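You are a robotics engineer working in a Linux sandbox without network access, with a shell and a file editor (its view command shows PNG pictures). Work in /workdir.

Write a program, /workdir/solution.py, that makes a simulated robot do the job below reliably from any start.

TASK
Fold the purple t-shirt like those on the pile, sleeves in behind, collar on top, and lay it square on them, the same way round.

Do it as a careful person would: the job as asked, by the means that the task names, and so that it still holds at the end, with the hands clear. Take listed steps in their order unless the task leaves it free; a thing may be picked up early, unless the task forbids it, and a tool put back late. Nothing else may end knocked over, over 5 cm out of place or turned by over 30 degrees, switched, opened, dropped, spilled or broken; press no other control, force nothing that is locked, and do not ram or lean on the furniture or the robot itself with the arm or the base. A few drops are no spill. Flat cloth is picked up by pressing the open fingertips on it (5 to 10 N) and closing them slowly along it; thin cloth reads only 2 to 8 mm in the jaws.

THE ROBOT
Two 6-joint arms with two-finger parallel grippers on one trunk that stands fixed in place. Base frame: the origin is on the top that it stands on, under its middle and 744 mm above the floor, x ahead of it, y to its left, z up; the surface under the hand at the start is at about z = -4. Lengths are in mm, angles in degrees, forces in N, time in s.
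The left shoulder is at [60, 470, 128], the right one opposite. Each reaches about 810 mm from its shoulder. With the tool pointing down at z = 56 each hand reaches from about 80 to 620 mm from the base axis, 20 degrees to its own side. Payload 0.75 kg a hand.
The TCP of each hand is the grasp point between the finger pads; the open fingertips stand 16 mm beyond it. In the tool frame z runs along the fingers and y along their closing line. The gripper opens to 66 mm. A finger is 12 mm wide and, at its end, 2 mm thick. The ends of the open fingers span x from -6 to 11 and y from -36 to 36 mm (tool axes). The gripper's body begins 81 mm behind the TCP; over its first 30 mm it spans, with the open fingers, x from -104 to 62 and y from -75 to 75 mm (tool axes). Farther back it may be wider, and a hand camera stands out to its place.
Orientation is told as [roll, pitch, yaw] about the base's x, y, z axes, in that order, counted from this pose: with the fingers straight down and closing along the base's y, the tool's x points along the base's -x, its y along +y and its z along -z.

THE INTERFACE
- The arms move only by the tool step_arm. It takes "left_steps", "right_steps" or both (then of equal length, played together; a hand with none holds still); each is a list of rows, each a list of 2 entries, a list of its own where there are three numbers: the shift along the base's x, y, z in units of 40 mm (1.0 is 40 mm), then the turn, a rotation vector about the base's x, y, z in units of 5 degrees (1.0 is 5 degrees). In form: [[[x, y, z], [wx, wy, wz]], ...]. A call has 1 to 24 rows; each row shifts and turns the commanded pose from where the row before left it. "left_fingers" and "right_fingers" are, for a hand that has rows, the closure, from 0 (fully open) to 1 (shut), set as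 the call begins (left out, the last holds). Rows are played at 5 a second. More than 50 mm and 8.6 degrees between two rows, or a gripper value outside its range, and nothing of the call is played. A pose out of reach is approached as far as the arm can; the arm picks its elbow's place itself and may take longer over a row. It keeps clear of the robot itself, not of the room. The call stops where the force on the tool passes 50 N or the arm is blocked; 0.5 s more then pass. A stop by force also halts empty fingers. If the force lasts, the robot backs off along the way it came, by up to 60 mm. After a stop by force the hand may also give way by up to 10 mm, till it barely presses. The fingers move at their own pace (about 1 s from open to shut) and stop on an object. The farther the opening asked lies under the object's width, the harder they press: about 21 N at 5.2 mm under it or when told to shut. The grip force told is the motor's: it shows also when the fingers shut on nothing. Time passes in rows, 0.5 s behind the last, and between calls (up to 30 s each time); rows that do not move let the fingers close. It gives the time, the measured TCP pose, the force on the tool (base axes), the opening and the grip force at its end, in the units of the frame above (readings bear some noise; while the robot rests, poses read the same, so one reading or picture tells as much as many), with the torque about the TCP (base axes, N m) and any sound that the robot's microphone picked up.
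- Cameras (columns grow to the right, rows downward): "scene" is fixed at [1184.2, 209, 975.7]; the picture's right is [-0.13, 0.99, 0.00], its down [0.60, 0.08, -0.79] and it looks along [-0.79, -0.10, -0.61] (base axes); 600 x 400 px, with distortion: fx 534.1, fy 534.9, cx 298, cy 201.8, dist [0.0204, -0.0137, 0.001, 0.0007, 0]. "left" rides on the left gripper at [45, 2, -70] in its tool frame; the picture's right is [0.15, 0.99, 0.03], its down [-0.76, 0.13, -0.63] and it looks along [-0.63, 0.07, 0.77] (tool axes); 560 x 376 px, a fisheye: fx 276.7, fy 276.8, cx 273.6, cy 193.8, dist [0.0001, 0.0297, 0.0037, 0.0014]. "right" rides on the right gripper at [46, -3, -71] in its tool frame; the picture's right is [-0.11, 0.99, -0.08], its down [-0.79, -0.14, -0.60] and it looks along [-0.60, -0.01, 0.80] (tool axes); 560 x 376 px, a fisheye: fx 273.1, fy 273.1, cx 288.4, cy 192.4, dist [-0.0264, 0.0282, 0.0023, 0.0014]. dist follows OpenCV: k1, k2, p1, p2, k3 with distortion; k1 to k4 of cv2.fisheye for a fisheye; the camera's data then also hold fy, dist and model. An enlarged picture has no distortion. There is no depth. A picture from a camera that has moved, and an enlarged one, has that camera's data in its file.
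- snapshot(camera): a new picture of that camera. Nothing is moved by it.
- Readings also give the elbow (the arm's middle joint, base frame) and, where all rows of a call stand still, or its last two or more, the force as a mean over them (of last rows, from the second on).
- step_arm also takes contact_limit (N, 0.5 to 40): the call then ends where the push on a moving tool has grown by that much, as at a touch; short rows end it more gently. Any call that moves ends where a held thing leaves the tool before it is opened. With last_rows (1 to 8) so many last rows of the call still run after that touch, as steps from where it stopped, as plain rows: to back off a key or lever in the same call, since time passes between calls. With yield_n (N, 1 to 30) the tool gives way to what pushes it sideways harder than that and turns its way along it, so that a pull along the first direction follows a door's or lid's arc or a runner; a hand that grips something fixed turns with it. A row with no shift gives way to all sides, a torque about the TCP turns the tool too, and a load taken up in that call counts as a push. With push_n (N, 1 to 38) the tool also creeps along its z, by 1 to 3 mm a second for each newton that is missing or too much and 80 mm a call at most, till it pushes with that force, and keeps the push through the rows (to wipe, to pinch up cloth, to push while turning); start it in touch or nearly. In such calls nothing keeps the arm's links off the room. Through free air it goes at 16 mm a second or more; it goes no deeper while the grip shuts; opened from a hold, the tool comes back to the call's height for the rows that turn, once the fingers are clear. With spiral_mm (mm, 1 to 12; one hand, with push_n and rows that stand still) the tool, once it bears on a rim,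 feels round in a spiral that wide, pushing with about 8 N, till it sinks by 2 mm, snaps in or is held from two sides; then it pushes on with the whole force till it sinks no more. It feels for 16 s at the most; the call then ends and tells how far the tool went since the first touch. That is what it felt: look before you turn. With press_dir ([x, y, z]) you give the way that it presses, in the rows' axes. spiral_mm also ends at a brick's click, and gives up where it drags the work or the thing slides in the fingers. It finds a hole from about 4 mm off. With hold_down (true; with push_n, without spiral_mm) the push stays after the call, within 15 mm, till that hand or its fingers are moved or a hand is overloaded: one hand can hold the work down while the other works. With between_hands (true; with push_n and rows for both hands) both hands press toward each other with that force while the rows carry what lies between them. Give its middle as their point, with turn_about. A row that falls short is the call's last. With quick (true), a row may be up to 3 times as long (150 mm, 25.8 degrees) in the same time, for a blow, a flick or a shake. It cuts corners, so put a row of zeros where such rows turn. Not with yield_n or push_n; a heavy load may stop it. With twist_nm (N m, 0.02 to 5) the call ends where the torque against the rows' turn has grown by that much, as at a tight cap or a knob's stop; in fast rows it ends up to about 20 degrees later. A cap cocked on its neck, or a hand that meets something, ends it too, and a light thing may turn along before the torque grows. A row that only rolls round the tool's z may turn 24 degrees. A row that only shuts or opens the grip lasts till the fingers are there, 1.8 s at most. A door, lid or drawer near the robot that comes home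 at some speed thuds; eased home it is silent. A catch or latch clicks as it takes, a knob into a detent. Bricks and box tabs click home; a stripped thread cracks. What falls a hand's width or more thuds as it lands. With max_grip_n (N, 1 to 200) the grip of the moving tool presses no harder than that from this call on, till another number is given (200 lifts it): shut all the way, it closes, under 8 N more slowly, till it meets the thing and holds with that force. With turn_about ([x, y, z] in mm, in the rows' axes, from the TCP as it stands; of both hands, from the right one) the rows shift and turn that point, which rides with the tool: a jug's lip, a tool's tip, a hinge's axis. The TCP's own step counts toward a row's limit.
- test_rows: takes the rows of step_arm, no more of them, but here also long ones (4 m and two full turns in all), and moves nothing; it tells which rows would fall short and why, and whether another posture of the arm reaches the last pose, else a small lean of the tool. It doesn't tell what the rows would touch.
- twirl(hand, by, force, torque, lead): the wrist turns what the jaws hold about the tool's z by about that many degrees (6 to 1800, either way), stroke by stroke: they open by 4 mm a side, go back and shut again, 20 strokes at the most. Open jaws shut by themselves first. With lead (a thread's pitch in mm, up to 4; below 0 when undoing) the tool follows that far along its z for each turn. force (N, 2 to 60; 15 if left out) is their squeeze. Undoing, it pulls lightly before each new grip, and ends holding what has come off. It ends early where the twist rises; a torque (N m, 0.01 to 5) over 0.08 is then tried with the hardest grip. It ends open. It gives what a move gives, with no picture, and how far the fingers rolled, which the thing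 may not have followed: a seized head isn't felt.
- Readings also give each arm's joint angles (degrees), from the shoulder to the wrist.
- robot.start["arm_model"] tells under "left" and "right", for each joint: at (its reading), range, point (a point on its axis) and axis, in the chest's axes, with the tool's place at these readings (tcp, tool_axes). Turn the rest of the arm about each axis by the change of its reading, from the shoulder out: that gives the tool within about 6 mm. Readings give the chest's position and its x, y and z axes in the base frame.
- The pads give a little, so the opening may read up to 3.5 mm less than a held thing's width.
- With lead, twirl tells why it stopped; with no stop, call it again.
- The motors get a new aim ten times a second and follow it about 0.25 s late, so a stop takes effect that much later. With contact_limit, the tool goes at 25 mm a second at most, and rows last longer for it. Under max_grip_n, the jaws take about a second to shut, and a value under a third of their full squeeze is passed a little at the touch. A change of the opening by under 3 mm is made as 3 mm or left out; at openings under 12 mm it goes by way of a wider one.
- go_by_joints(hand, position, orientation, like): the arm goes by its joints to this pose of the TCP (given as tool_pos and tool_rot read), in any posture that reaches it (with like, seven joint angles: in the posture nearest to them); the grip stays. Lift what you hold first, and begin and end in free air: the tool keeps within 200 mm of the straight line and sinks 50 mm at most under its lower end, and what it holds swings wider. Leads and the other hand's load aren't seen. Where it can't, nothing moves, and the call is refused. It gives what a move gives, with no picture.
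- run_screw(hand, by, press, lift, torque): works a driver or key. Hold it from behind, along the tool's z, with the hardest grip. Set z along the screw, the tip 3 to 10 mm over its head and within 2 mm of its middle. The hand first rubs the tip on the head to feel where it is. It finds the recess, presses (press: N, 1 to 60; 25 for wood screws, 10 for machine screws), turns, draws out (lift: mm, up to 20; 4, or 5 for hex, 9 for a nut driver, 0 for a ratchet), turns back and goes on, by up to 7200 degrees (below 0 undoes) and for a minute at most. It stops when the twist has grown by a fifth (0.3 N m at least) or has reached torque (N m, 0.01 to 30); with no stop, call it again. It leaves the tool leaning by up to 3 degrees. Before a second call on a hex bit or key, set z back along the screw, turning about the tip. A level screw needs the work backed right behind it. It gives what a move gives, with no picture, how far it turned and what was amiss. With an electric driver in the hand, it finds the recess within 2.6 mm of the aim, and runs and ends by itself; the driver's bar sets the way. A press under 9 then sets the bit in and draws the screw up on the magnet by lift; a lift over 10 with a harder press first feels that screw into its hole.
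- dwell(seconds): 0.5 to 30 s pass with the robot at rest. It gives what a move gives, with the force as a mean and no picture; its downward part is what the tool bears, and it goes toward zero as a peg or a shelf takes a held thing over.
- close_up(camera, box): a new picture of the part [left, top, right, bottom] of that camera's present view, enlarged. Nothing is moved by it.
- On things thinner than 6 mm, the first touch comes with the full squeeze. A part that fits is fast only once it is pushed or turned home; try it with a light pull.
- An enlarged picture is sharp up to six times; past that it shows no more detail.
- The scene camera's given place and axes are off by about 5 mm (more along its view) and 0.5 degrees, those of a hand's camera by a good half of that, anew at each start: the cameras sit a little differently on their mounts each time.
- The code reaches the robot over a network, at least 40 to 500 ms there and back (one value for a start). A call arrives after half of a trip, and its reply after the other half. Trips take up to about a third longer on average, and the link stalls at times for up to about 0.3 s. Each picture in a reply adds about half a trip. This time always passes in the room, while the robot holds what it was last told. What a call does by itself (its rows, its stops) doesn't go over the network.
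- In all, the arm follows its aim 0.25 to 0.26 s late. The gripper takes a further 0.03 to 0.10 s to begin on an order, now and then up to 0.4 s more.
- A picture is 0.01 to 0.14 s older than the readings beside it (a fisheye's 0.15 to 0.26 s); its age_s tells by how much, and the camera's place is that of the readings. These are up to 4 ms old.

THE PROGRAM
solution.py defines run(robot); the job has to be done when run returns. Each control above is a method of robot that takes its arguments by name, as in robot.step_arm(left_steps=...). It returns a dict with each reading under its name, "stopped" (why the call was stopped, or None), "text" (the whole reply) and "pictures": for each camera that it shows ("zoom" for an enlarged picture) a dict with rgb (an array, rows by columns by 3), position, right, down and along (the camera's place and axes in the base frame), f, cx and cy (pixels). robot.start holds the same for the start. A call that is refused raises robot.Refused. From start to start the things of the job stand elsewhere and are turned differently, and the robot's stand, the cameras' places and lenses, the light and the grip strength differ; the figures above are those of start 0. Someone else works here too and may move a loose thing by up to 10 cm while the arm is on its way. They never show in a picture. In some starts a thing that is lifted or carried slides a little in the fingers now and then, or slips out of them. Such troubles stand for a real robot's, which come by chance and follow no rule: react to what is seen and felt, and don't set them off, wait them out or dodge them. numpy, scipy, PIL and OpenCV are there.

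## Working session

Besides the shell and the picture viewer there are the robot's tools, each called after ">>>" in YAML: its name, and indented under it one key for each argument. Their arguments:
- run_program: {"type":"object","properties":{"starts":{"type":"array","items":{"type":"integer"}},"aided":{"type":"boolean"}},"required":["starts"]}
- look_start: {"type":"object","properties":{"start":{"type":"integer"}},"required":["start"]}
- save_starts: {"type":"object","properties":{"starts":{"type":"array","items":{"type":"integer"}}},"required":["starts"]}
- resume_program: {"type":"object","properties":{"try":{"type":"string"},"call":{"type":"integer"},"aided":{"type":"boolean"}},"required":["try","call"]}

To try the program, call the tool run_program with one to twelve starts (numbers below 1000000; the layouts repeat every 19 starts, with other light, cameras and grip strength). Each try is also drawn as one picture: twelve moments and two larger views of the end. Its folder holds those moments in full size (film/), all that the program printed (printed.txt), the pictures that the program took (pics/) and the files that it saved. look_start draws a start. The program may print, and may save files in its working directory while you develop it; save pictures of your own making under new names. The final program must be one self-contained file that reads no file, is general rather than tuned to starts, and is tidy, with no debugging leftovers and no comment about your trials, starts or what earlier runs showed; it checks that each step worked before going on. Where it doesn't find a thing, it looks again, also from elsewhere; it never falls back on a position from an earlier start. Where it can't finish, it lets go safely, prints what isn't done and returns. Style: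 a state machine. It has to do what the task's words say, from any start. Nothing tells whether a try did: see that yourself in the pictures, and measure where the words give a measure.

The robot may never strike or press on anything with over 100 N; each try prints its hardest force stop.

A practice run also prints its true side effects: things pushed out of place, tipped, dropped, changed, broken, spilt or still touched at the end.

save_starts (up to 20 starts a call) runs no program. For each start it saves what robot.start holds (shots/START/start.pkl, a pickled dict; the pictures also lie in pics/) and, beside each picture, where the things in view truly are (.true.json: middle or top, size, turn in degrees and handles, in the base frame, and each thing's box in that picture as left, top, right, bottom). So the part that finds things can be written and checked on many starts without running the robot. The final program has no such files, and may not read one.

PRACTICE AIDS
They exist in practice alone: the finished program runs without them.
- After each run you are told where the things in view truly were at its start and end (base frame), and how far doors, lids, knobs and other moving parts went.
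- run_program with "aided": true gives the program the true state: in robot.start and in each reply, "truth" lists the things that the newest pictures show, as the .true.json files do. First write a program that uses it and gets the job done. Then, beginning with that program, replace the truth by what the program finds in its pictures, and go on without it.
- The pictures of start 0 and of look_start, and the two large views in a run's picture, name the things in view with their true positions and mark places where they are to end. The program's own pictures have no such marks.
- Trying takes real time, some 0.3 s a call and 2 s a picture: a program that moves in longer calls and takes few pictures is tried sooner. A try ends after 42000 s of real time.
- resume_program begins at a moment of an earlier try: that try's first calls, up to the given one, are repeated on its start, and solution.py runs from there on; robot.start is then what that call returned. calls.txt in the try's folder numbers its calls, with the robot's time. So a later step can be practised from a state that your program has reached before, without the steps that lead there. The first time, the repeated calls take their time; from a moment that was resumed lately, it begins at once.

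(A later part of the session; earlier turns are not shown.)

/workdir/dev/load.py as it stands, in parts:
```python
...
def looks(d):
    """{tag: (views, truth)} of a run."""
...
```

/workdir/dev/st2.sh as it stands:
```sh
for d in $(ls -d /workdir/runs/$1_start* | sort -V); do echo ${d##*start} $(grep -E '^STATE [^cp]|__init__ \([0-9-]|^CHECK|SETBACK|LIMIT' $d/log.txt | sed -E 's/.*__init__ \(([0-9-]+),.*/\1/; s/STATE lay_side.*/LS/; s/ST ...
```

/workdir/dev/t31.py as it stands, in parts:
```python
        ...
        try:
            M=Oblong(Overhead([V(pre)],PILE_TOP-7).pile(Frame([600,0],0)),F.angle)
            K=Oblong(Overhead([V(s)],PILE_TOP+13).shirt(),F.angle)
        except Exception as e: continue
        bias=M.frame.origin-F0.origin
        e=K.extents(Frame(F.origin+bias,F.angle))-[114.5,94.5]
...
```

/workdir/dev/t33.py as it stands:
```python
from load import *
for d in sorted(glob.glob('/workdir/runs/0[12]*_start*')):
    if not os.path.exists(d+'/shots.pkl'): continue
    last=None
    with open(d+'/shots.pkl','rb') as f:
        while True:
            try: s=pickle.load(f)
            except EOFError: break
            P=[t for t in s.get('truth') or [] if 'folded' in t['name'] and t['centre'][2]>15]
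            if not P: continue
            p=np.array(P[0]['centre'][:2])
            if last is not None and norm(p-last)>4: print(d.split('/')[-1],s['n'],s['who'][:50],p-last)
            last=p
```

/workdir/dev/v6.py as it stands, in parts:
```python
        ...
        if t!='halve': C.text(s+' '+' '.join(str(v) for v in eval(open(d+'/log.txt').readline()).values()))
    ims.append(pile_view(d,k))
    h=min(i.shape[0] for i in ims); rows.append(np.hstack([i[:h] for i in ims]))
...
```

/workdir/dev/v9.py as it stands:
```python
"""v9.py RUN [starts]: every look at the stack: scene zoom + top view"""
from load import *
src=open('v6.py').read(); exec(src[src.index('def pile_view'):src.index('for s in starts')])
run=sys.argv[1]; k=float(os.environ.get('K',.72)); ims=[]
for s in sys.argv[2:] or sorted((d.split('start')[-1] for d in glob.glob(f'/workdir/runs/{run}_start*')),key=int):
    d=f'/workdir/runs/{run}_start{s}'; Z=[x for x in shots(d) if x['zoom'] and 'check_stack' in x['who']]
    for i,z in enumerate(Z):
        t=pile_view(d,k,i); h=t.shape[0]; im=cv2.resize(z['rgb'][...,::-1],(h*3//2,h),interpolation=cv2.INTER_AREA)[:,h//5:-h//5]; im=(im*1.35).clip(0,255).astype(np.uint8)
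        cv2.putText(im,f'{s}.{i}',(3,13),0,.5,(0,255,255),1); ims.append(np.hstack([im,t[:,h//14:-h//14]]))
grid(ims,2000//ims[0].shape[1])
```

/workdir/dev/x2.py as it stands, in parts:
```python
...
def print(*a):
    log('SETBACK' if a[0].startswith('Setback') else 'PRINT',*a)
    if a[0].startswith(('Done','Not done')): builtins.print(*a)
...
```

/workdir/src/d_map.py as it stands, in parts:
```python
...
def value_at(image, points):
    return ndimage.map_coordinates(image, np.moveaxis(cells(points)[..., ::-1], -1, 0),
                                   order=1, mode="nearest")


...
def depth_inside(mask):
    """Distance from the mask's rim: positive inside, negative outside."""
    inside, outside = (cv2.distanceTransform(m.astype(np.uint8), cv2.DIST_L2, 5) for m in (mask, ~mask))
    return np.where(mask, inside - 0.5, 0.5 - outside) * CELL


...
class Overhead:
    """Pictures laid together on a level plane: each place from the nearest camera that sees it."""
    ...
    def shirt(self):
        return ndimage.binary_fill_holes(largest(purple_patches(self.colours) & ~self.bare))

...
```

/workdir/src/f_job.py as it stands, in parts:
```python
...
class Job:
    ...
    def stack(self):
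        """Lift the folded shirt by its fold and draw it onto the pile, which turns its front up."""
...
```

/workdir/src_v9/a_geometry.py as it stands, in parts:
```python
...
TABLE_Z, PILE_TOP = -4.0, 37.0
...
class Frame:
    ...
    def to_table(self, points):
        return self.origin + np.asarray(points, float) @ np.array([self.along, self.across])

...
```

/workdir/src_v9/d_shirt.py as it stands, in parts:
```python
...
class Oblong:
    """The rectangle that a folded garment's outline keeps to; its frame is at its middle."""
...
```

>>> run_program:
  starts: [304,305,306,307,308,310,312,313,314,315,318,319]
  aided: true

```text
start 304: the program ran to its end; ended at 259 s after 202 calls; force stops 0; side effects: none; picture: runs/036_start304/film.png
truly, at the start (base frame, mm): purple t-shirt middle [264.0, -166.0, 21.0], its own corners (two of the hem, then the upper outer ends) [[248.0, -156.0, -3.0], [271.0, -219.0, -3.0], [286.0, -258.0, 1.0], [213.0, -81.0, -4.0]], the middle of its top edge [243.0, -279.0, -3.0], 24% lying open; folded t-shirt middle [264.0, 314.0, 27.0], turned 81.0 degrees; folded t-shirt middle [255.0, 316.0, 6.0], turned 78.0 degrees
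truly, at the end (base frame, mm): purple t-shirt middle [278.0, 323.0, 51.0], its own corners (two of the hem, then the upper outer ends) [[191.0, 299.0, 47.0], [191.0, 356.0, 41.0], [244.0, 272.0, 49.0], [246.0, 387.0, 56.0]], the middle of its top edge [165.0, 352.0, 39.0], 26% lying open; folded t-shirt middle [264.0, 314.0, 27.0], turned 81.0 degrees; folded t-shirt middle [255.0, 316.0, 6.0], turned 78.0 degrees
Done: the purple t-shirt lies folded on the pile.

start 305: the program ran to its end; ended at 881 s after 514 calls; force stops 0; side effects: none; picture: runs/036_start305/film.png
truly, at the start (base frame, mm): purple t-shirt middle [240.0, 282.0, 19.0], its own corners (two of the hem, then the upper outer ends) [[258.0, 274.0, -6.0], [227.0, 334.0, -6.0], [208.0, 371.0, -2.0], [301.0, 204.0, -6.0]], the middle of its top edge [247.0, 397.0, -6.0], 24% lying open; folded t-shirt middle [141.0, -242.0, 24.0], turned -113.0 degrees; folded t-shirt middle [150.0, -242.0, 3.0], turned -116.0 degrees
truly, at the end (base frame, mm): purple t-shirt middle [130.0, -243.0, 49.0], its own corners (two of the hem, then the upper outer ends) [[217.0, -237.0, 40.0], [192.0, -340.0, 37.0], [207.0, -223.0, 60.0], [164.0, -279.0, 41.0]], the middle of its top edge [238.0, -279.0, 36.0], 26% lying open; folded t-shirt middle [141.0, -242.0, 24.0], turned -113.0 degrees; folded t-shirt middle [150.0, -242.0, 3.0], turned -116.0 degrees
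Done: the purple t-shirt lies folded on the pile.

start 306: the program ran to its end; ended at 305 s after 185 calls; force stops 0; side effects: none; picture: runs/036_start306/film.png
truly, at the start (base frame, mm): purple t-shirt middle [217.0, -180.0, 21.0], its own corners (two of the hem, then the upper outer ends) [[199.0, -176.0, -3.0], [241.0, -228.0, -3.0], [268.0, -261.0, 1.0], [141.0, -117.0, -3.0]], the middle of its top edge [234.0, -294.0, -3.0], 24% lying open; folded t-shirt middle [170.0, 257.0, 27.0], turned 96.0 degrees; folded t-shirt middle [161.0, 254.0, 6.0], turned 93.0 degrees
truly, at the end (base frame, mm): purple t-shirt middle [173.0, 267.0, 53.0], its own corners (two of the hem, then the upper outer ends) [[102.0, 200.0, 53.0], [98.0, 303.0, 46.0], [132.0, 222.0, 57.0], [146.0, 314.0, 62.0]], the middle of its top edge [58.0, 257.0, 41.0], 28% lying open; folded t-shirt middle [176.0, 257.0, 27.0], turned 97.0 degrees; folded t-shirt middle [166.0, 252.0, 6.0], turned 95.0 degrees
Done: the purple t-shirt lies folded on the pile.

start 307: the program ran to its end; ended at 878 s after 591 calls; force stops 0; side effects: kid tee is still touched; picture: runs/036_start307/film.png
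truly, at the start (base frame, mm): purple t-shirt middle [229.0, -240.0, 21.0], its own corners (two of the hem, then the upper outer ends) [[213.0, -229.0, -3.0], [234.0, -293.0, -3.0], [247.0, -333.0, 1.0], [180.0, -154.0, -4.0]], the middle of its top edge [205.0, -352.0, -3.0], 24% lying open; folded t-shirt middle [250.0, 224.0, 27.0], turned 71.0 degrees; folded t-shirt middle [240.0, 225.0, 6.0], turned 68.0 degrees
truly, at the end (base frame, mm): purple t-shirt middle [183.0, -176.0, 3.0], its own corners (two of the hem, then the upper outer ends) [[100.0, 60.0, -3.0], [289.0, 24.0, -3.0], [337.0, -294.0, 3.0], [167.0, -266.0, 8.0]], the middle of its top edge [165.0, -350.0, -3.0], 74% lying open; folded t-shirt middle [250.0, 224.0, 27.0], turned 71.0 degrees; folded t-shirt middle [240.0, 225.0, 6.0], turned 68.0 degrees
Not done: the purple t-shirt is not folded and not on the pile (wall).

start 308: the program ran to its end; ended at 581 s after 417 calls; force stops 0; side effects: none; picture: runs/036_start308/film.png
truly, at the start (base frame, mm): purple t-shirt middle [282.0, -137.0, 21.0], its own corners (two of the hem, then the upper outer ends) [[267.0, -125.0, -4.0], [283.0, -190.0, -4.0], [293.0, -231.0, 0.0], [239.0, -47.0, -4.0]], the middle of its top edge [249.0, -247.0, -4.0], 24% lying open; folded t-shirt middle [183.0, 228.0, 26.0], turned 95.0 degrees; folded t-shirt middle [171.0, 220.0, 5.0], turned 93.0 degrees
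truly, at the end (base frame, mm): purple t-shirt middle [201.0, 252.0, 52.0], its own corners (two of the hem, then the upper outer ends) [[138.0, 159.0, 39.0], [118.0, 285.0, 39.0], [168.0, 223.0, 51.0], [157.0, 297.0, 56.0]], the middle of its top edge [72.0, 242.0, 38.0], 30% lying open; folded t-shirt middle [191.0, 243.0, 26.0], turned 95.0 degrees; folded t-shirt middle [172.0, 228.0, 5.0], turned 92.0 degrees
Done: the purple t-shirt lies folded on the pile.

start 310: the program ran to its end; ended at 678 s after 447 calls; force stops 0; side effects: none; picture: runs/036_start310/film.png
truly, at the start (base frame, mm): purple t-shirt middle [210.0, 207.0, 23.0], its own corners (two of the hem, then the upper outer ends) [[228.0, 201.0, -2.0], [192.0, 257.0, -2.0], [169.0, 292.0, 2.0], [279.0, 136.0, -2.0]], the middle of its top edge [206.0, 322.0, -2.0], 24% lying open; folded t-shirt middle [288.0, -322.0, 28.0], turned -68.0 degrees; folded t-shirt middle [296.0, -309.0, 7.0], turned -71.0 degrees
truly, at the end (base frame, mm): purple t-shirt middle [274.0, -332.0, 53.0], its own corners (two of the hem, then the upper outer ends) [[334.0, -283.0, 43.0], [368.0, -368.0, 41.0], [308.0, -256.0, 64.0], [302.0, -349.0, 44.0]], the middle of its top edge [384.0, -286.0, 40.0], 28% lying open; folded t-shirt middle [288.0, -322.0, 28.0], turned -69.0 degrees; folded t-shirt middle [296.0, -309.0, 7.0], turned -71.0 degrees
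Done: the purple t-shirt lies folded on the pile.

start 312: the program ran to its end; ended at 1012 s after 576 calls; force stops 0; side effects: none; picture: runs/036_start312/film.png
truly, at the start (base frame, mm): purple t-shirt middle [112.0, -152.0, 25.0], its own corners (two of the hem, then the upper outer ends) [[99.0, -138.0, 0.0], [105.0, -205.0, 1.0], [109.0, -247.0, 5.0], [85.0, -57.0, 0.0]], the middle of its top edge [62.0, -256.0, 1.0], 24% lying open; folded t-shirt middle [123.0, 239.0, 30.0], turned 107.0 degrees; folded t-shirt middle [114.0, 233.0, 9.0], turned 104.0 degrees
truly, at the end (base frame, mm): purple t-shirt middle [163.0, -120.0, 10.0], its own corners (two of the hem, then the upper outer ends) [[340.0, 51.0, 2.0], [120.0, 84.0, 7.0], [72.0, -256.0, 1.0], [311.0, -151.0, 13.0]], the middle of its top edge [95.0, -137.0, 2.0], 60% lying open; folded t-shirt middle [123.0, 239.0, 30.0], turned 107.0 degrees; folded t-shirt middle [114.0, 233.0, 9.0], turned 104.0 degrees
Not done: the purple t-shirt is not folded and not on the pile (wall).

start 313: the program ran to its end; ended at 614 s after 435 calls; force stops 0; side effects: none; picture: runs/036_start313/film.png
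truly, at the start (base frame, mm): purple t-shirt middle [216.0, -266.0, 16.0], its own corners (two of the hem, then the upper outer ends) [[198.0, -259.0, -9.0], [231.0, -317.0, -8.0], [252.0, -354.0, -4.0], [152.0, -191.0, -9.0]], the middle of its top edge [214.0, -381.0, -8.0], 24% lying open; folded t-shirt middle [168.0, 229.0, 21.0], turned 113.0 degrees; folded t-shirt middle [159.0, 217.0, 0.0], turned 110.0 degrees
truly, at the end (base frame, mm): purple t-shirt middle [199.0, 245.0, 45.0], its own corners (two of the hem, then the upper outer ends) [[160.0, 164.0, 33.0], [99.0, 299.0, 22.0], [163.0, 204.0, 38.0], [142.0, 279.0, 50.0]], the middle of its top edge [98.0, 183.0, 18.0], 29% lying open; folded t-shirt middle [209.0, 234.0, 21.0], turned 115.0 degrees; folded t-shirt middle [169.0, 219.0, 0.0], turned 105.0 degrees
Done: the purple t-shirt lies folded on the pile.

start 314: the program ran to its end; ended at 261 s after 196 calls; force stops 0; side effects: none; picture: runs/036_start314/film.png
truly, at the start (base frame, mm): purple t-shirt middle [253.0, -262.0, 20.0], its own corners (two of the hem, then the upper outer ends) [[237.0, -251.0, -5.0], [256.0, -315.0, -5.0], [269.0, -355.0, -1.0], [207.0, -174.0, -5.0]], the middle of its top edge [225.0, -373.0, -4.0], 24% lying open; folded t-shirt middle [292.0, 223.0, 25.0], turned 69.0 degrees; folded t-shirt middle [284.0, 218.0, 4.0], turned 66.0 degrees
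truly, at the end (base frame, mm): purple t-shirt middle [300.0, 229.0, 49.0], its own corners (two of the hem, then the upper outer ends) [[196.0, 182.0, 43.0], [245.0, 303.0, 52.0], [249.0, 219.0, 51.0], [288.0, 290.0, 54.0]], the middle of its top edge [187.0, 260.0, 37.0], 28% lying open; folded t-shirt middle [292.0, 223.0, 25.0], turned 69.0 degrees; folded t-shirt middle [284.0, 218.0, 4.0], turned 66.0 degrees
Done: the purple t-shirt lies folded on the pile.

start 315: the program ran to its end; ended at 705 s after 407 calls; force stops 0; side effects: none; picture: runs/036_start315/film.png
truly, at the start (base frame, mm): purple t-shirt middle [223.0, -90.0, 21.0], its own corners (two of the hem, then the upper outer ends) [[205.0, -82.0, -4.0], [236.0, -142.0, -3.0], [255.0, -179.0, 1.0], [161.0, -13.0, -4.0]], the middle of its top edge [216.0, -205.0, -3.0], 24% lying open; folded t-shirt middle [272.0, 290.0, 26.0], turned 107.0 degrees; folded t-shirt middle [262.0, 277.0, 5.0], turned 104.0 degrees
truly, at the end (base frame, mm): purple t-shirt middle [282.0, 305.0, 50.0], its own corners (two of the hem, then the upper outer ends) [[218.0, 214.0, 43.0], [178.0, 309.0, 45.0], [270.0, 260.0, 44.0], [208.0, 311.0, 58.0]], the middle of its top edge [172.0, 270.0, 38.0], 27% lying open; folded t-shirt middle [272.0, 290.0, 26.0], turned 107.0 degrees; folded t-shirt middle [262.0, 277.0, 5.0], turned 104.0 degrees
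Done: the purple t-shirt lies folded on the pile.

start 318: the program ran to its end; ended at 264 s after 208 calls; force stops 0; side effects: none; picture: runs/036_start318/film.png
truly, at the start (base frame, mm): purple t-shirt middle [181.0, -87.0, 20.0], its own corners (two of the hem, then the upper outer ends) [[162.0, -83.0, -5.0], [203.0, -136.0, -5.0], [230.0, -168.0, -1.0], [105.0, -23.0, -5.0]], the middle of its top edge [196.0, -201.0, -5.0], 24% lying open; folded t-shirt middle [286.0, 302.0, 25.0], turned 92.0 degrees; folded t-shirt middle [275.0, 297.0, 4.0], turned 90.0 degrees
truly, at the end (base frame, mm): purple t-shirt middle [292.0, 304.0, 53.0], its own corners (two of the hem, then the upper outer ends) [[219.0, 277.0, 41.0], [220.0, 333.0, 44.0], [245.0, 239.0, 53.0], [255.0, 348.0, 74.0]], the middle of its top edge [180.0, 302.0, 37.0], 25% lying open; folded t-shirt middle [286.0, 302.0, 25.0], turned 92.0 degrees; folded t-shirt middle [275.0, 297.0, 4.0], turned 90.0 degrees
Done: the purple t-shirt lies folded on the pile.

start 319: the program ran to its end; ended at 578 s after 353 calls; force stops 0; side effects: none; picture: runs/036_start319/film.png
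truly, at the start (base frame, mm): purple t-shirt middle [212.0, -200.0, 25.0], its own corners (two of the hem, then the upper outer ends) [[197.0, -189.0, 1.0], [216.0, -253.0, 1.0], [229.0, -294.0, 5.0], [166.0, -113.0, 1.0]], the middle of its top edge [185.0, -312.0, 1.0], 24% lying open; folded t-shirt middle [283.0, 284.0, 31.0], turned 79.0 degrees; folded t-shirt middle [273.0, 289.0, 10.0], turned 77.0 degrees
truly, at the end (base frame, mm): purple t-shirt middle [292.0, 290.0, 59.0], its own corners (two of the hem, then the upper outer ends) [[205.0, 248.0, 55.0], [231.0, 331.0, 51.0], [238.0, 233.0, 55.0], [270.0, 353.0, 79.0]], the middle of its top edge [179.0, 312.0, 43.0], 26% lying open; folded t-shirt middle [288.0, 282.0, 31.0], turned 80.0 degrees; folded t-shirt middle [278.0, 286.0, 10.0], turned 77.0 degrees
Done: the purple t-shirt lies folded on the pile.
```

```bash
cd /workdir/dev; sh st2.sh 036; python t31.py 036; K=0.8 python v9.py 036
```

```text
304 SP 995 LS 1387 LS 1337 F1 1486 n3 w166 F2 w-4 s6 halve l-3 w3 s1 stack e16 s7 t0 s5 c48 p-3 p126 c-6
305 SP spread: the shirt no longer lies where it was seen recover SP 899 LS 672 LS 570 LS 595 LS 929 LS 1090 F1 1410 n-3 w160 F2 w0 s4 halve l5 w5 s5 stack e18 s24 t4 s8 c38 p3 p137 c6 BAD unstack SP SP 1120 LS 995 LS 1271 LS 1181 F1 1346 n-0 w156 F2 w-3 s3 halve l3 w8 s3 stack e13 s11 t2 s13 c55 p-16 p129 c0
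306 SP 752 LS 1209 LS 1265 F1 1448 n3 w170 F2 w1 s5 halve l3 w3 s6 stack e16 s10 t-1 s4 c37 p7 p119 c9
307 SP 809 LS 1260 LS 1251 F1 1428 n3 w165 F2 w-2 s4 halve l10 w4 s3 stack e22 s19 t1 s6 c40 p14 p127 c-18 BAD unstack SP SP 849 LS 1166 LS 955 LS 1054 LS 1037 LS 1115 LS 966 SH 1016 LS 1004 LS shake_out SP SP 596 LS 816 LS LIMIT check_shirt
308 SP 1015 LS 1325 LS 1260 F1 1406 n-3 w155 F2 w-2 s5 halve l3 w1 s4 stack e29 s44 t1 s21 c71 p14 p132 c24 BAD unstack SP SP 788 LS 1063 LS 1321 LS 1234 F1 1395 n9 w160 F2 w-2 s5 halve l14 w3 s5 stack e18 s22 t2 s13 c57 p12 p130 c-3
310 SP 1137 LS 1343 LS 1083 LS 1240 F1 1409 n-3 w160 F2 w1 s9 halve l4 w19 s3 stack e20 s18 t-3 s15 c58 p-2 p130 c12 BAD unstack SP SP 866 LS 912 LS 1364 LS 1292 F1 1390 n6 w164 F2 w5 s7 halve l-3 w14 s5 stack e19 s12 t-1 s11 c48 p-10 p129 c0
312 SP 587 LS 955 LS 1122 LS 1206 LS 1080 LS 1147 LS 1042 SH lay_by_shoulders: the shirt no longer lies where it was seen recover 1039 LS 902 LS shake_out SP SP 436 SP 306 SP 1105 LS 1223 LS 1278 F1 1438 n3 w156 F2 w3 s4 halve l-0 w4 s3 stack e13 s24 t1 s12 c46 p8 p132 c0 BAD unstack SP SP LIMIT check_shirt
313 SP 1126 LS 1345 LS 1204 F1 1438 n0 w156 F2 w4 s4 halve l5 w10 s7 stack e14 s27 t7 s7 c61 p10 p110 c3 BAD unstack SP SP 1363 LS 1081 LS 1294 LS 1202 F1 1392 n6 w145 F2 w0 s10 halve l5 w8 s2 stack e13 s17 t3 s7 c53 p17 p115 c18
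314 SP 1133 LS 1249 LS 1284 F1 1416 n-3 w154 F2 w-3 s7 halve l4 w3 s3 stack e13 s8 t0 s11 c35 p7 p128 c6
315 SP 946 LS 1255 LS 1341 F1 1469 n3 w157 F2 w-5 s4 halve l1 w-3 s2 stack e9 s12 t6 s15 c43 p6 p128 c0 BAD unstack SP SP 824 LS 1182 F1 1418 n6 w157 F2 w2 s5 halve l1 w9 s4 stack e14 s8 t2 s9 c38 p-1 p122 c-3
318 SP 1008 LS 1110 LS 1202 F1 1390 n-3 w168 F2 w-6 s4 halve l-6 w-1 s4 stack e16 s14 t1 s5 c30 p9 p125 c-6
319 SP 1023 LS 1158 LS 1317 F1 1446 n0 w164 F2 w0 s5 halve l14 w8 s3 stack e14 s23 t1 s9 c44 p4 p115 c0 BAD unstack SP SP 1592 F1 1417 n-3 w176 F2 w-3 s7 halve l1 w3 s4 stack e16 s15 t0 s3 c38 p-1 p116 c0
```

View /workdir/m.png

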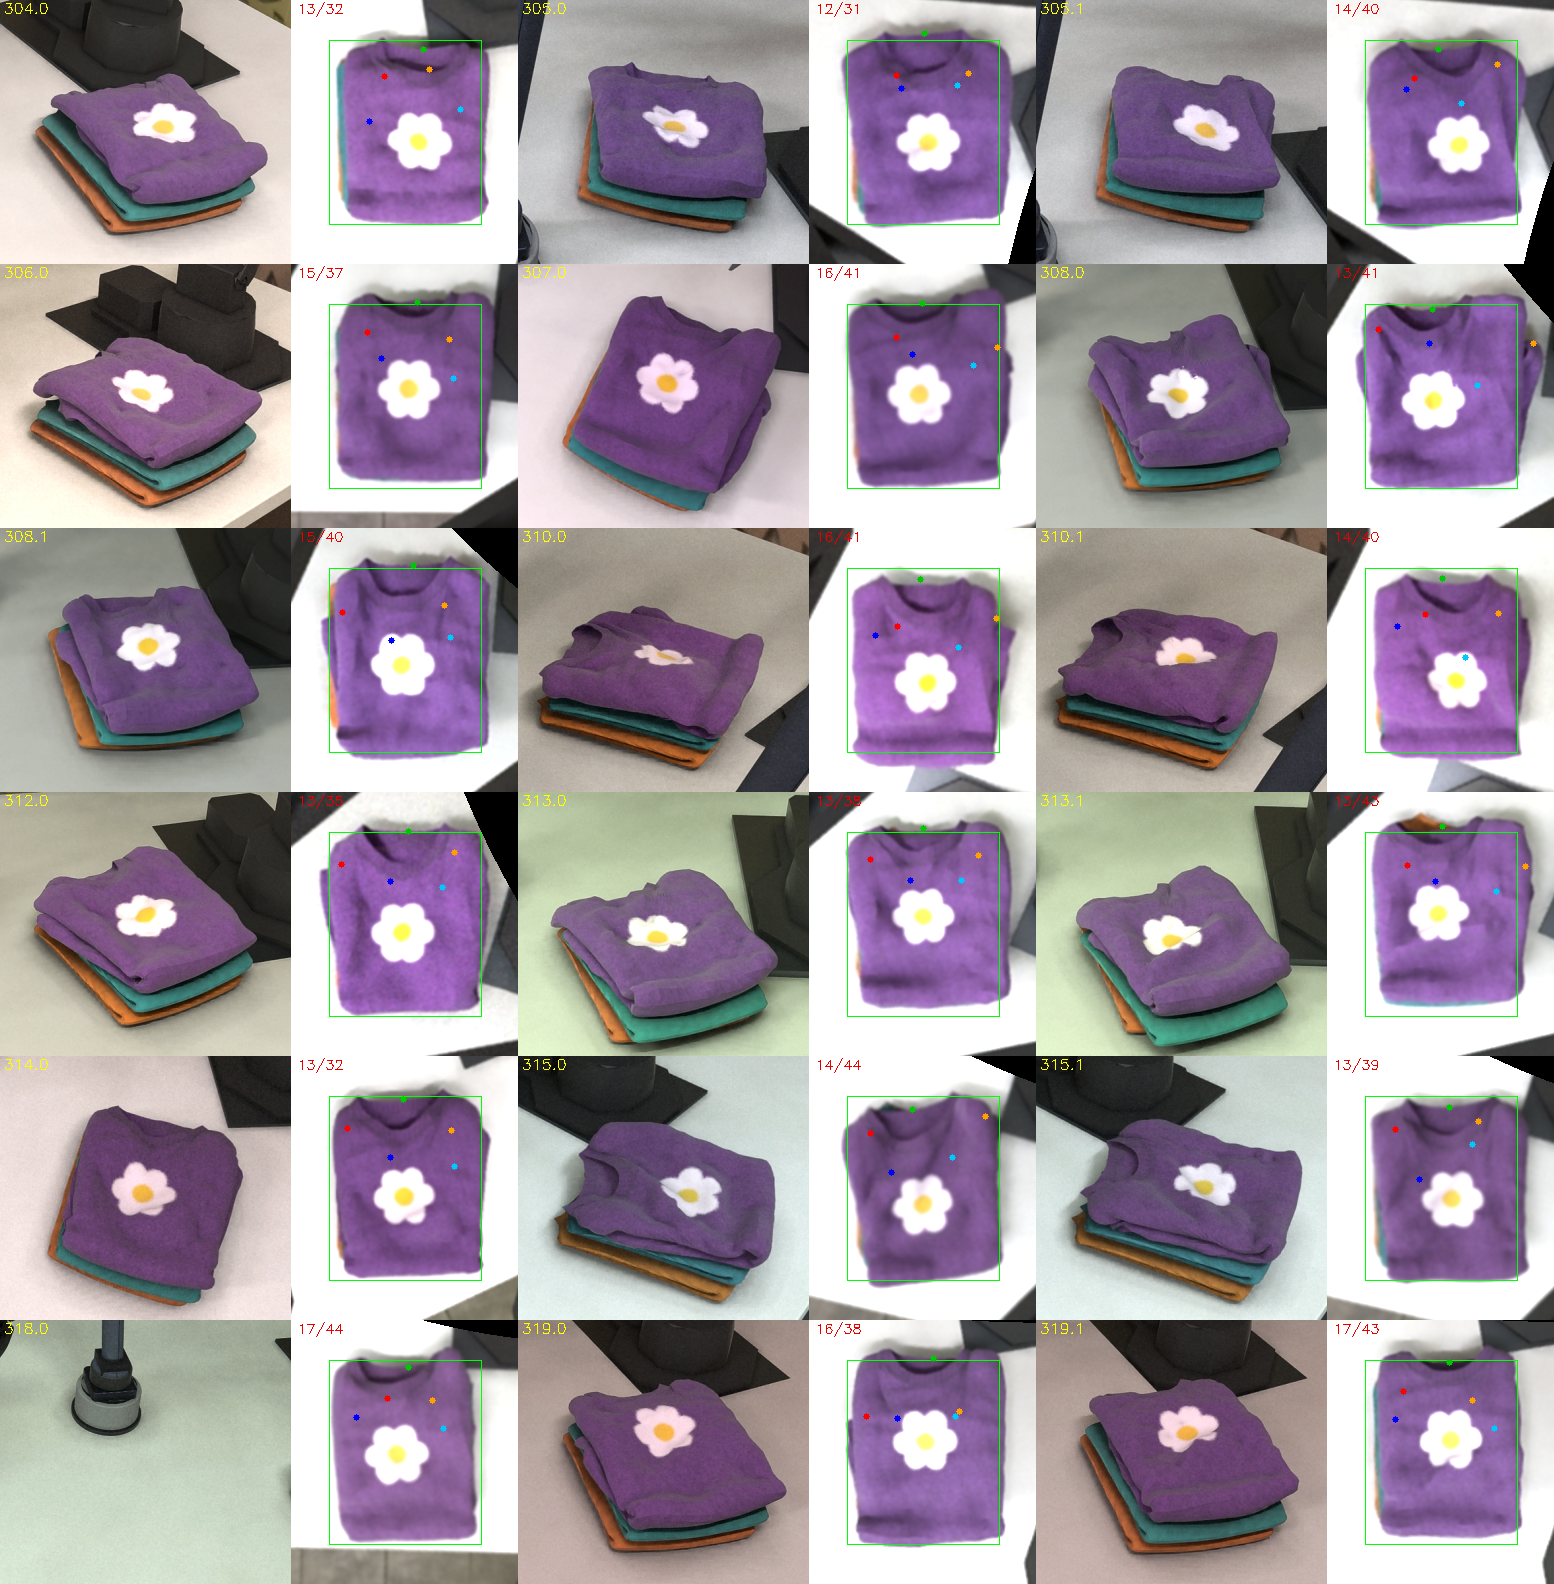

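```bash
cd /workdir/dev; sed -i 's/M=Oblong(Overhead(\[V(pre)\],PILE_TOP-7).pile(Frame(\[600,0\],0)),F.angle)/O=Overhead([V(pre)],PILE_TOP-7); ed=Frame([600,0],0); M=Oblong(O.pile(ed,O.pile_tint(ed)),F.angle)/; s/bias=M.frame.origin-F0.origin/bias=M.frame.origin-F0.to_table([-6,0])/; s/.bias.,bias.round()/"bias",F0.to_local(F0.origin+bias).round(),"%.0f"%wrap(M.frame.angle-F0.angle)/' t31.py; python t31.py 027 036; sed -i "s#runs/0\[12\]\*_start\*#runs/'+sys.argv[1]+'_start*#" t33.py; python t33.py 036
```

```text
027_start222 L13 dir  177 end 25 bias [ 4. -2.] 1 drag [0. 0.] fold  -8 collar   4 right   3 left  11 mid [-2. -1.] neck [114.  -7.] h 15/40 pz 31.0 None
027_start225 L16 dir -169 end 25 bias [ 2. -1.] 1 drag [-24.  14.] fold -27 collar  17 right  14 left  10 mid [ 17. -12.] neck [123.  -2.] h 16/44 pz 30.0 None
027_start227 L18 dir  154 end 30 bias [ 2. -2.] 2 drag [-2.  0.] fold  -6 collar  15 right   4 left   3 mid [ 5. -6.] neck [117.   2.] h 14/39 pz 27.0 None
027_start233 L 5 dir  -25 end 25 bias [-1. -3.] 0 drag [0. 0.] fold  -1 collar  13 right   6 left  -4 mid [-8. -2.] neck [118.  -8.] h 16/44 pz 22.0 None
027_start234 L 6 dir   22 end 30 bias [-6. -1.] 0 drag [0. 0.] fold   9 collar  -8 right   0 left  11 mid [-20.   7.] neck [94. 11.] h 15/43 pz 28.0 None
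027_start235 L 7 dir   34 end 25 bias [2. 2.] 0 drag [0. 0.] fold  10 collar   0 right  -2 left  12 mid [-16.  11.] neck [104.   9.] h 13/39 pz 30.0 None
027_start236 L 8 dir -161 end 25 bias [-2. -0.] 1 drag [-22.   0.] fold -22 collar  23 right   9 left  -9 mid [ 13. -12.] neck [127. -26.] h 16/37 pz 30.0 None
027_start240 L12 dir -178 end 30 bias [ 1. -5.] 2 drag [-11.   1.] fold  -9 collar   7 right   5 left  -4 mid [ -0. -12.] neck [122.  -1.] h 13/42 pz 23.0 None
027_start244 L16 dir -160 end 25 bias [ 2. -1.] 2 drag [0. 0.] fold   2 collar  12 right   0 left  14 mid [-6.  3.] neck [112.  16.] h 12/36 pz 30.0 None
036_start304 L 0 dir  171 end None bias [-0. -3.] 0 drag [0. 0.] fold   0 collar   0 right   5 left -15 mid [-12. -11.] neck [104. -22.] h 13/32 pz 27.0 None
036_start305 L 1 dir  -23 end None bias [-1.  1.] 0 drag [0. 0.] fold   0 collar  11 right  15 left   4 mid [ -2. -10.] neck [124.  -2.] h 12/31 pz 24.0 None
036_start305 L 1 dir  -23 end None bias [-1.  1.] 0 drag [0. 0.] fold   2 collar  -1 right  10 left  -4 mid [-10.  -5.] neck [104.   4.] h 14/40 pz 24.0 None
036_start306 L 2 dir -173 end None bias [ 2. -1.] 0 drag [-6.  1.] fold  -7 collar  11 right  14 left  -7 mid [  2. -10.] neck [117. -14.] h 15/37 pz 27.0 None
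036_start307 L 3 dir  161 end None bias [0. 0.] 1 drag [0. 0.] fold  -3 collar  18 right  13 left  -1 mid [ -1. -11.] neck [116.   2.] h 16/41 pz 27.0 None
036_start308 L 4 dir -172 end None bias [-2. -0.] 2 drag [-5.  2.] fold  -2 collar  13 right  30 left  11 mid [-4. -7.] neck [109.  11.] h 13/41 pz 26.0 None
036_start308 L 4 dir -175 end None bias [-2. -1.] 1 drag [0. 0.] fold   5 collar  12 right   7 left  10 mid [-11.  -8.] neck [119.  -9.] h 15/40 pz 26.0 None
036_start310 L 6 dir   22 end None bias [-6. -2.] 0 drag [0. 0.] fold  14 collar  -6 right  15 left  -4 mid [-21.  -0.] neck [101.   4.] h 16/41 pz 28.0 None
036_start310 L 6 dir   21 end None bias [-6. -2.] 0 drag [0. 0.] fold   3 collar  -4 right  13 left  -8 mid [-17.  -4.] neck [103.  -1.] h 14/40 pz 28.0 None
036_start312 L 8 dir -163 end None bias [-1.  2.] 1 drag [0. 0.] fold  -2 collar   8 right  11 left  10 mid [-1. -5.] neck [117.  -4.] h 13/35 pz 30.0 None
036_start313 L 9 dir -156 end None bias [ 2. -2.] 2 drag [-14.   4.] fold -10 collar   8 right   9 left   1 mid [  3. -10.] neck [120.   0.] h 13/38 pz 21.0 None
036_start313 L 9 dir -155 end None bias [ 0. -1.] 2 drag [-18.   5.] fold -19 collar  14 right  15 left  -8 mid [  4. -14.] neck [122.  -1.] h 13/43 pz 21.0 None
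036_start314 L10 dir  159 end None bias [ 2. -0.] 1 drag [0. 0.] fold  -3 collar   2 right   8 left  -5 mid [-5. -8.] neck [111.   3.] h 13/32 pz 25.0 None
036_start315 L11 dir -163 end None bias [ 3. -2.] 2 drag [0. 0.] fold   9 collar  -2 right  -1 left   7 mid [-14.  -3.] neck [98. 14.] h 14/44 pz 26.0 None
036_start315 L11 dir -163 end None bias [ 2. -2.] 2 drag [0. 0.] fold   2 collar  -6 right   9 left  -7 mid [-14. -11.] neck [101. -10.] h 13/39 pz 26.0 None
036_start318 L14 dir -178 end None bias [ 2. -1.] 2 drag [0. 0.] fold  -2 collar  11 right  -8 left  -3 mid [-6. -2.] neck [106.  -4.] h 17/44 pz 25.0 None
036_start319 L15 dir  170 end None bias [ 4. -2.] 1 drag [-2.  1.] fold   7 collar  10 right   5 left   2 mid [-7. -6.] neck [117. -13.] h 16/38 pz 31.0 None
036_start319 L15 dir  170 end None bias [ 4. -1.] 0 drag [-3.  0.] fold  -4 collar  13 right   4 left -13 mid [-3. -9.] neck [113. -11.] h 17/43 pz 31.0 None
036_start306 183 view<view_over<check_stack<step<step [6. 0.]
036_start308 183 view<view_over<check_stack<step<step [ 5. -2.]
036_start308 287 view<pinch<pinch<lay_out<lay_sideways [ 0. 10.]
036_start308 388 scene<collar_slide<halve<step<step [3. 7.]
036_start313 163 scene<collar_slide<halve<step<step [ 3. 10.]
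036_start313 192 view<view_over<check_stack<step<step [14.  1.]
036_start313 219 view<pinch<pinch<lay_out<spread [ 5. -8.]
036_start313 433 view<view_over<check_stack<step<step [19.  2.]
```

```bash
cd /workdir/runs; for s in 313 308; do grep -A22 "STATE unstack" 036_start$s/log.txt | cut -c1-170; done; grep -B8 "no longer" 036_start305/log.txt 036_start312/log.txt | cut -c1-200
```

```text
STATE unstack
#194 _m<go_outward<stand_by<pinch w2993 t254.7 L [288, 239, 313] F[-2.9, 2.5, -4.8] g56.0/0 R [287, -234, 308] F[-2.5, -2.8, -3.8] g56.0/0 
#195 _m<pinch<pinch<hang_out w2995 t256.9 L [248, 225, 164] F[-0.7, -0.3, 2.3] g56.0/0 
   slide_of [248. 222.] () [ 0. -8.]
#197 _m<pinch<pinch<hang_out w2997 t258.3 L [246, 217, 101] F[0.7, 0.7, 2.2] g56.0/0 
   landed {'left': (array([ 248.,  214.,   88., -160.,    0.,    0.]), array([-3.6,  0.1,  0.4]))}
#198 _m<pinch<pinch<hang_out w3016 t259.7 L [246, 215, 61] F[0.2, -0.1, 2.9] g56.0/0 
#199 _m<press<pinch w3049 t260.5 L [247, 215, 58] F[-0.1, -1.3, 3.6] g56.0/0 
#200 _m<press<pinch w3081 t261.3 L [247, 215, 56] F[-0.3, -0.8, 6.4] g56.0/0 
#201 _m<press<pinch w3113 t262.1 L [247, 215, 55] F[-1.7, -0.5, 7.4] g56.3/1 
#202 _m<pinch<pinch w3249 t264.9 L [248, 216, 54] F[-0.3, -1.0, 16.0] g17.4/11 
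#203 _m<pinch<pinch w3331 t266.5 L [249, 216, 54] F[0.5, -1.6, 12.9] g15.4/12 
#204 _m<hang_out<unstack w3450 t269.1 R [310, -402, 310] F[3.4, 2.5, 2.9] g56.0/0 
#205 _m<trail_out<hang_out w3538 t271.2 L [253, 214, 217] F[-0.3, -1.1, -2.9] g12.0/11 
#206 _m<trail_out<hang_out w3721 t276.6 L [243, -124, 479] F[-1.0, 6.9, -5.1] g11.2/12 
#207 _m<trail_out<hang_out w3836 t280.4 L [250, 21, 32] F[-0.5, -0.9, 1.8] g11.2/12 
#208 _m<let_go<trail_out w3859 t281.4 L [250, 23, 30] F[0.0, 0.7, 1.7] g30.2/0 
#209 _m<let_go<trail_out w3892 t283.0 L [258, 42, 165] F[-0.3, -0.3, -2.4] g30.2/0 
STATE check_shirt
#210 _m<go_outward<rise<survey w3896 t285.0 L [285, 252, 317] F[0.6, -0.9, -2.3] g66.1/0 R [288, -244, 309] F[-2.8, -3.4, -3.4] g66.1/0 
#211 _m<go_outward<survey<survey w3898 t287.0 L [342, 243, 516] F[-0.3, -1.2, -2.0] g66.1/0 R [340, -238, 515] F[0.1, 0.7, -3.0] g66.1/0 
#214 _m<go_outward<survey<survey w3901 t288.5 L [212, 178, 514] F[2.5, -2.5, 6.2] g66.1/0 R [208, -172, 513] F[2.6, 4.6, 3.8] g66.1/0 
   __init__ (array([204.4, 171.6]), array([189.4, 236.2]), -159, 'beyond 7')
STATE unstack
#185 _m<go_outward<stand_by<pinch w2927 t243.4 L [290, 238, 311] F[-4.7, 3.4, -4.8] g55.7/0 R [279, -238, 315] F[-4.3, -4.0, -4.1] g56.0/0 
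#186 _m<pinch<pinch<hang_out w2929 t245.6 L [265, 190, 162] F[1.7, -0.7, 2.8] g55.7/0 
   slide_of [262. 190.] () [-6. -8.]
#188 _m<pinch<pinch<hang_out w2931 t247.0 L [258, 184, 99] F[0.2, -0.7, 1.6] g55.7/0 
   landed {'left': (array([ 256.,  182.,   88., -160.,    0.,    0.]), array([-2. ,  0.2,  1.5]))}
#189 _m<pinch<pinch<hang_out w2960 t248.3 L [257, 183, 60] F[-0.2, -1.3, 9.3] g55.5/0 
#190 _m<pinch<pinch w3108 t251.5 L [258, 182, 60] F[-1.3, -0.3, 9.6] g6.4/15 
#191 _m<hang_out<unstack w3231 t254.1 R [301, -399, 317] F[5.7, 2.1, 2.9] g56.0/0 
#192 _m<trail_out<hang_out w3293 t256.0 L [261, 181, 209] F[1.0, 0.8, -4.4] g6.2/15 
#193 _m<trail_out<hang_out w3422 t261.4 L [234, -167, 474] F[0.0, 9.9, -6.3] g5.8/18 
#194 _m<trail_out<hang_out w3508 t265.0 L [254, 20, 30] F[0.8, -1.3, 2.5] g5.6/17 
#195 _m<let_go<trail_out w3544 t266.2 L [254, 23, 27] F[-0.2, 2.4, 2.4] g29.4/0 
#196 _m<let_go<trail_out w3583 t267.7 L [257, 41, 157] F[-0.6, 0.7, -2.8] g29.6/0 
STATE check_shirt
#197 _m<go_outward<rise<survey w3586 t269.7 L [288, 248, 312] F[-0.3, -0.1, -3.1] g65.6/0 R [279, -247, 315] F[-2.2, -4.1, -5.1] g65.9/0 
#198 _m<go_outward<survey<survey w3588 t271.6 L [344, 243, 513] F[0.7, -1.0, -1.7] g65.6/0 R [332, -242, 515] F[-0.1, 0.7, -3.5] g65.9/0 
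#201 _m<go_outward<survey<survey w3590 t273.0 L [218, 174, 514] F[1.9, -3.4, 7.6] g65.6/0 R [206, -177, 515] F[1.9, 3.2, 7.3] g65.9/0 
   __init__ (array([209.1, 174.7]), array([191.5, 231.2]), -172, 'beyond 7')
LOOK unstack 37984.0 {'own_corners': [[307.0, -73.0, 8.0], [148.0, -131.0, -4.0], [272.0, -179.0, 2.0], [248.0, -38.0, 17.0]], 'neck': [259.0, -97.0, 12.0], 'top_z': 59.0
STATE spread
   site (array([  95., -120.]), 0.0)
#204 _m<go_outward<stand_by<pinch w3596 t276.5 L [290, 238, 312] F[1.1, -0.3, 1.7] g42.7/0 R [280, -236, 315] F[0.1, 1.2, 3.0] g42.7/0 
036_start305/log.txt-   __init__ (array([207.3, 171.6]), array([ 131.8, -241.2]), 337, 'beyond 9')
036_start305/log.txt-LOOK start 36656.0 {'own_corners': [[258.0, 274.0, -6.0], [227.0, 334.0, -6.0], [208.0, 371.0, -2.0], [301.0, 204.0, -6.0]], 'neck': [247.0, 397.0, -6.0], 'top_z': 66.0, 'lies_ope
036_start305/log.txt-STATE spread
036_start305/log.txt-   site (array([135., 100.]), 0.0)
036_start305/log.txt-#31 _m<go_outward<stand_by<pinch w41 t29.4 L [278, 235, 312] F[0.2, -0.9, 1.3] g42.9/0 R [289, -235, 305] F[-0.3, 0.4, 1.2] g42.9/0 
036_start305/log.txt-#32 _m<pinch<pinch<lay_out w43 t31.8 L [234, 421, 121] F[0.2, 0.6, 1.3] g42.9/0 R [310, 179, 96] F[1.4, 1.6, 2.5] g42.9/0 
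036_start305/log.txt-   slide_of [240. 428.] () [-14. -26.]
036_start305/log.txt-   slide_of [310. 192.] () [ 6. 14.]
036_start305/log.txt:SETBACK Setback in spread: the shirt no longer lies where it was seen
--
036_start312/log.txt-   __init__ (1042, 255.0)
036_start312/log.txt-LOOK lay_sideways 122744.0 {'own_corners': [[335.0, 28.0, 1.0], [146.0, 85.0, 4.0], [126.0, -249.0, 5.0], [326.0, -230.0, 0.0]], 'neck': [104.0, -329.0, 1.0], 'top_z': 30.0, 'lies
036_start312/log.txt-STATE lay_by_shoulders
036_start312/log.txt-   site (array([ 75., -90.]), -15.0)
036_start312/log.txt-#199 _m<go_outward<stand_by<pinch w3270 t326.1 L [288, 243, 312] F[0.9, -1.5, 2.7] g42.9/0 R [284, -240, 314] F[-0.2, 0.3, 1.9] g42.6/0 
036_start312/log.txt-#200 _m<pinch<pinch<lay_out w3272 t329.0 L [18, -249, 104] F[0.3, 11.0, 0.5] g42.9/0 R [240, -320, 121] F[-1.7, -0.5, 2.5] g42.6/0 
036_start312/log.txt-   slide_of [  10. -264.] () [-14. -26.]
036_start312/log.txt-   slide_of [ 240. -316.] () [2. 2.]
036_start312/log.txt:SETBACK Setback in lay_by_shoulders: the shirt no longer lies where it was seen
```

```bash
cd /workdir/dev; cat v7.py; python v7.py 036 0.42 307:8:22 312:2:11
```

```text
"""v7.py RUN scale starts... : every look of these starts"""
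from load import *
run,k=sys.argv[1],float(sys.argv[2]); ims=[]; cols=int(2000/(480*k))
for s in sys.argv[3:]:
    s,*span=s.split(':'); d=f'/workdir/runs/{run}_start{s}'; L=looks(d); row=[]
    for t,(V,T) in L.items():
        if span and not int(span[0])<=int(t[:2])<=int(span[1]) or not span and (t[2:] in('start','stack')): continue
        O=Overhead(V,TABLE_Z+4); P=GRID[O.shirt()]; m=np.round((P.min(0)+P.max(0))/2) if len(P) else np.array([250,0])
        C=Canvas(O,k,(m[0]-220,m[0]+220),(m[1]-240,m[1]+240),300); C.truth(T); C.text(s+' '+t[:12]+' %d,%d'%tuple(m)); row.append(C.im[:int(440*k)-1,:int(480*k)-1])
    ims+=row+([row[0]*0]*(-len(row)%cols) if not span else [])
grid(ims,cols)
```

View /workdir/m.png

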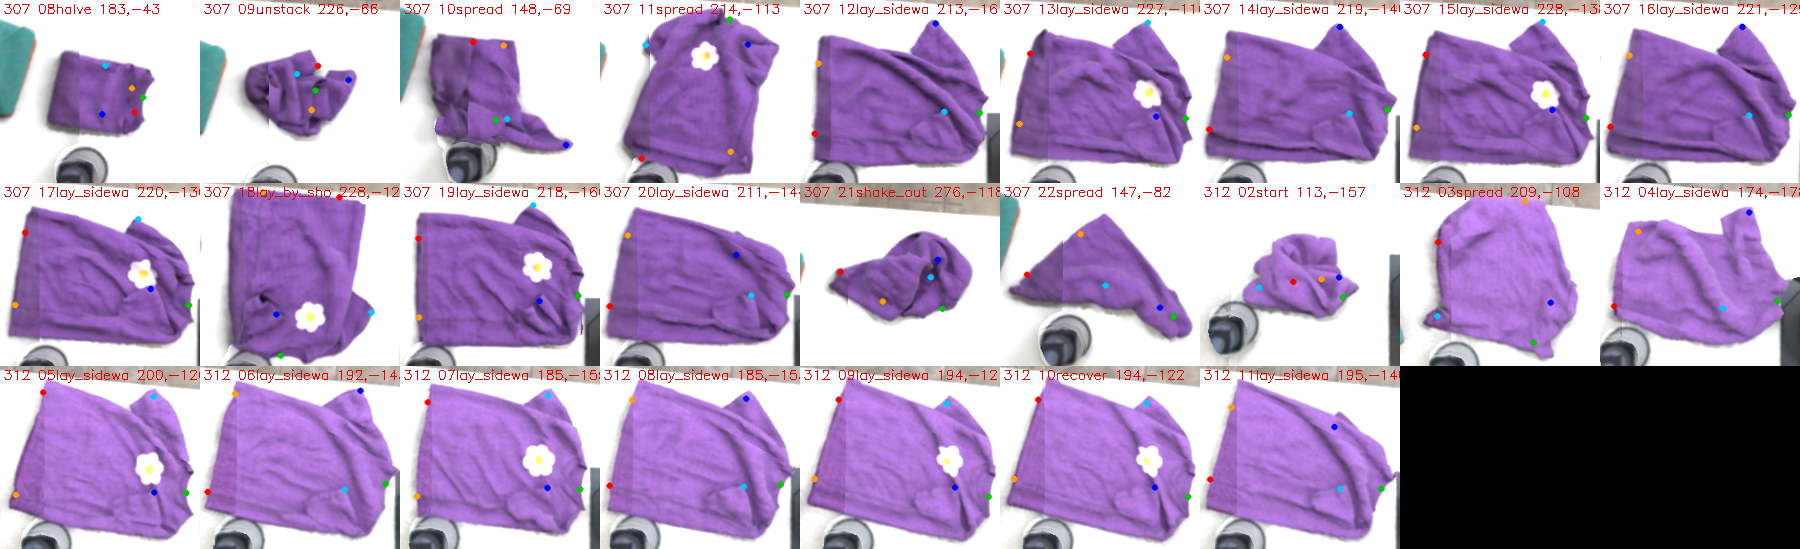

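```bash
cd /workdir/dev; sed -i 's/ims.append(pile_view(d,k))/ims.append(pile_view(d,k,int(os.environ.get("W",-1))))/' v6.py; W=0 python v6.py 036 0.6; cat > t35.py <<'E'
"""t35.py RUNS: width profiles of strips, packets, and final"""
from load import *
def prof(M,F,xs):
    D=depth_inside(M); y=np.arange(-150,150.); out=[]
    for x in xs:
        i=y[value_at(D,F.to_table(np.stack([y*0+x,y],-1)))>0]; out.append(i.max()-i.min() if len(i) else 0)
    return np.array(out)
A={'fold_second_side':[],'halve':[]}
for run in sys.argv[1:]:
  for d in sorted(glob.glob(f'/workdir/runs/{run}_start*')):
    n=int(d.split('start')[-1]); s=-1 if n%19 in(1,5,6,7) else 1
    for t,(V,T) in looks(d).items():
        if t[2:] in A:
            st=t[2:]!='halve'; M=Overhead(V,TABLE_Z+(8 if st else 14)).shirt(); K=Oblong(M,90*s)
            p=prof(M,K.frame,np.linspace(-.8,.9,7)*K.size[0]/2 if st else np.linspace(-.6,.8,4)*K.size[0]/2); A[t[2:]].append(p)
            if 'V' in os.environ: print(n,t,p)
for k,v in A.items(): print(k,len(v),np.mean(v,0),np.std(v,0))
E
python t35.py 036
```

```text
fold_second_side 18 [167.9 170.5 169.1 167.1 166.2 164.4 162. ] [5.  4.8 3.9 3.9 4.8 4.1 5.5]
halve 18 [172.9 174.1 173.8 174.6] [6.3 5.1 4.8 5.4]
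```

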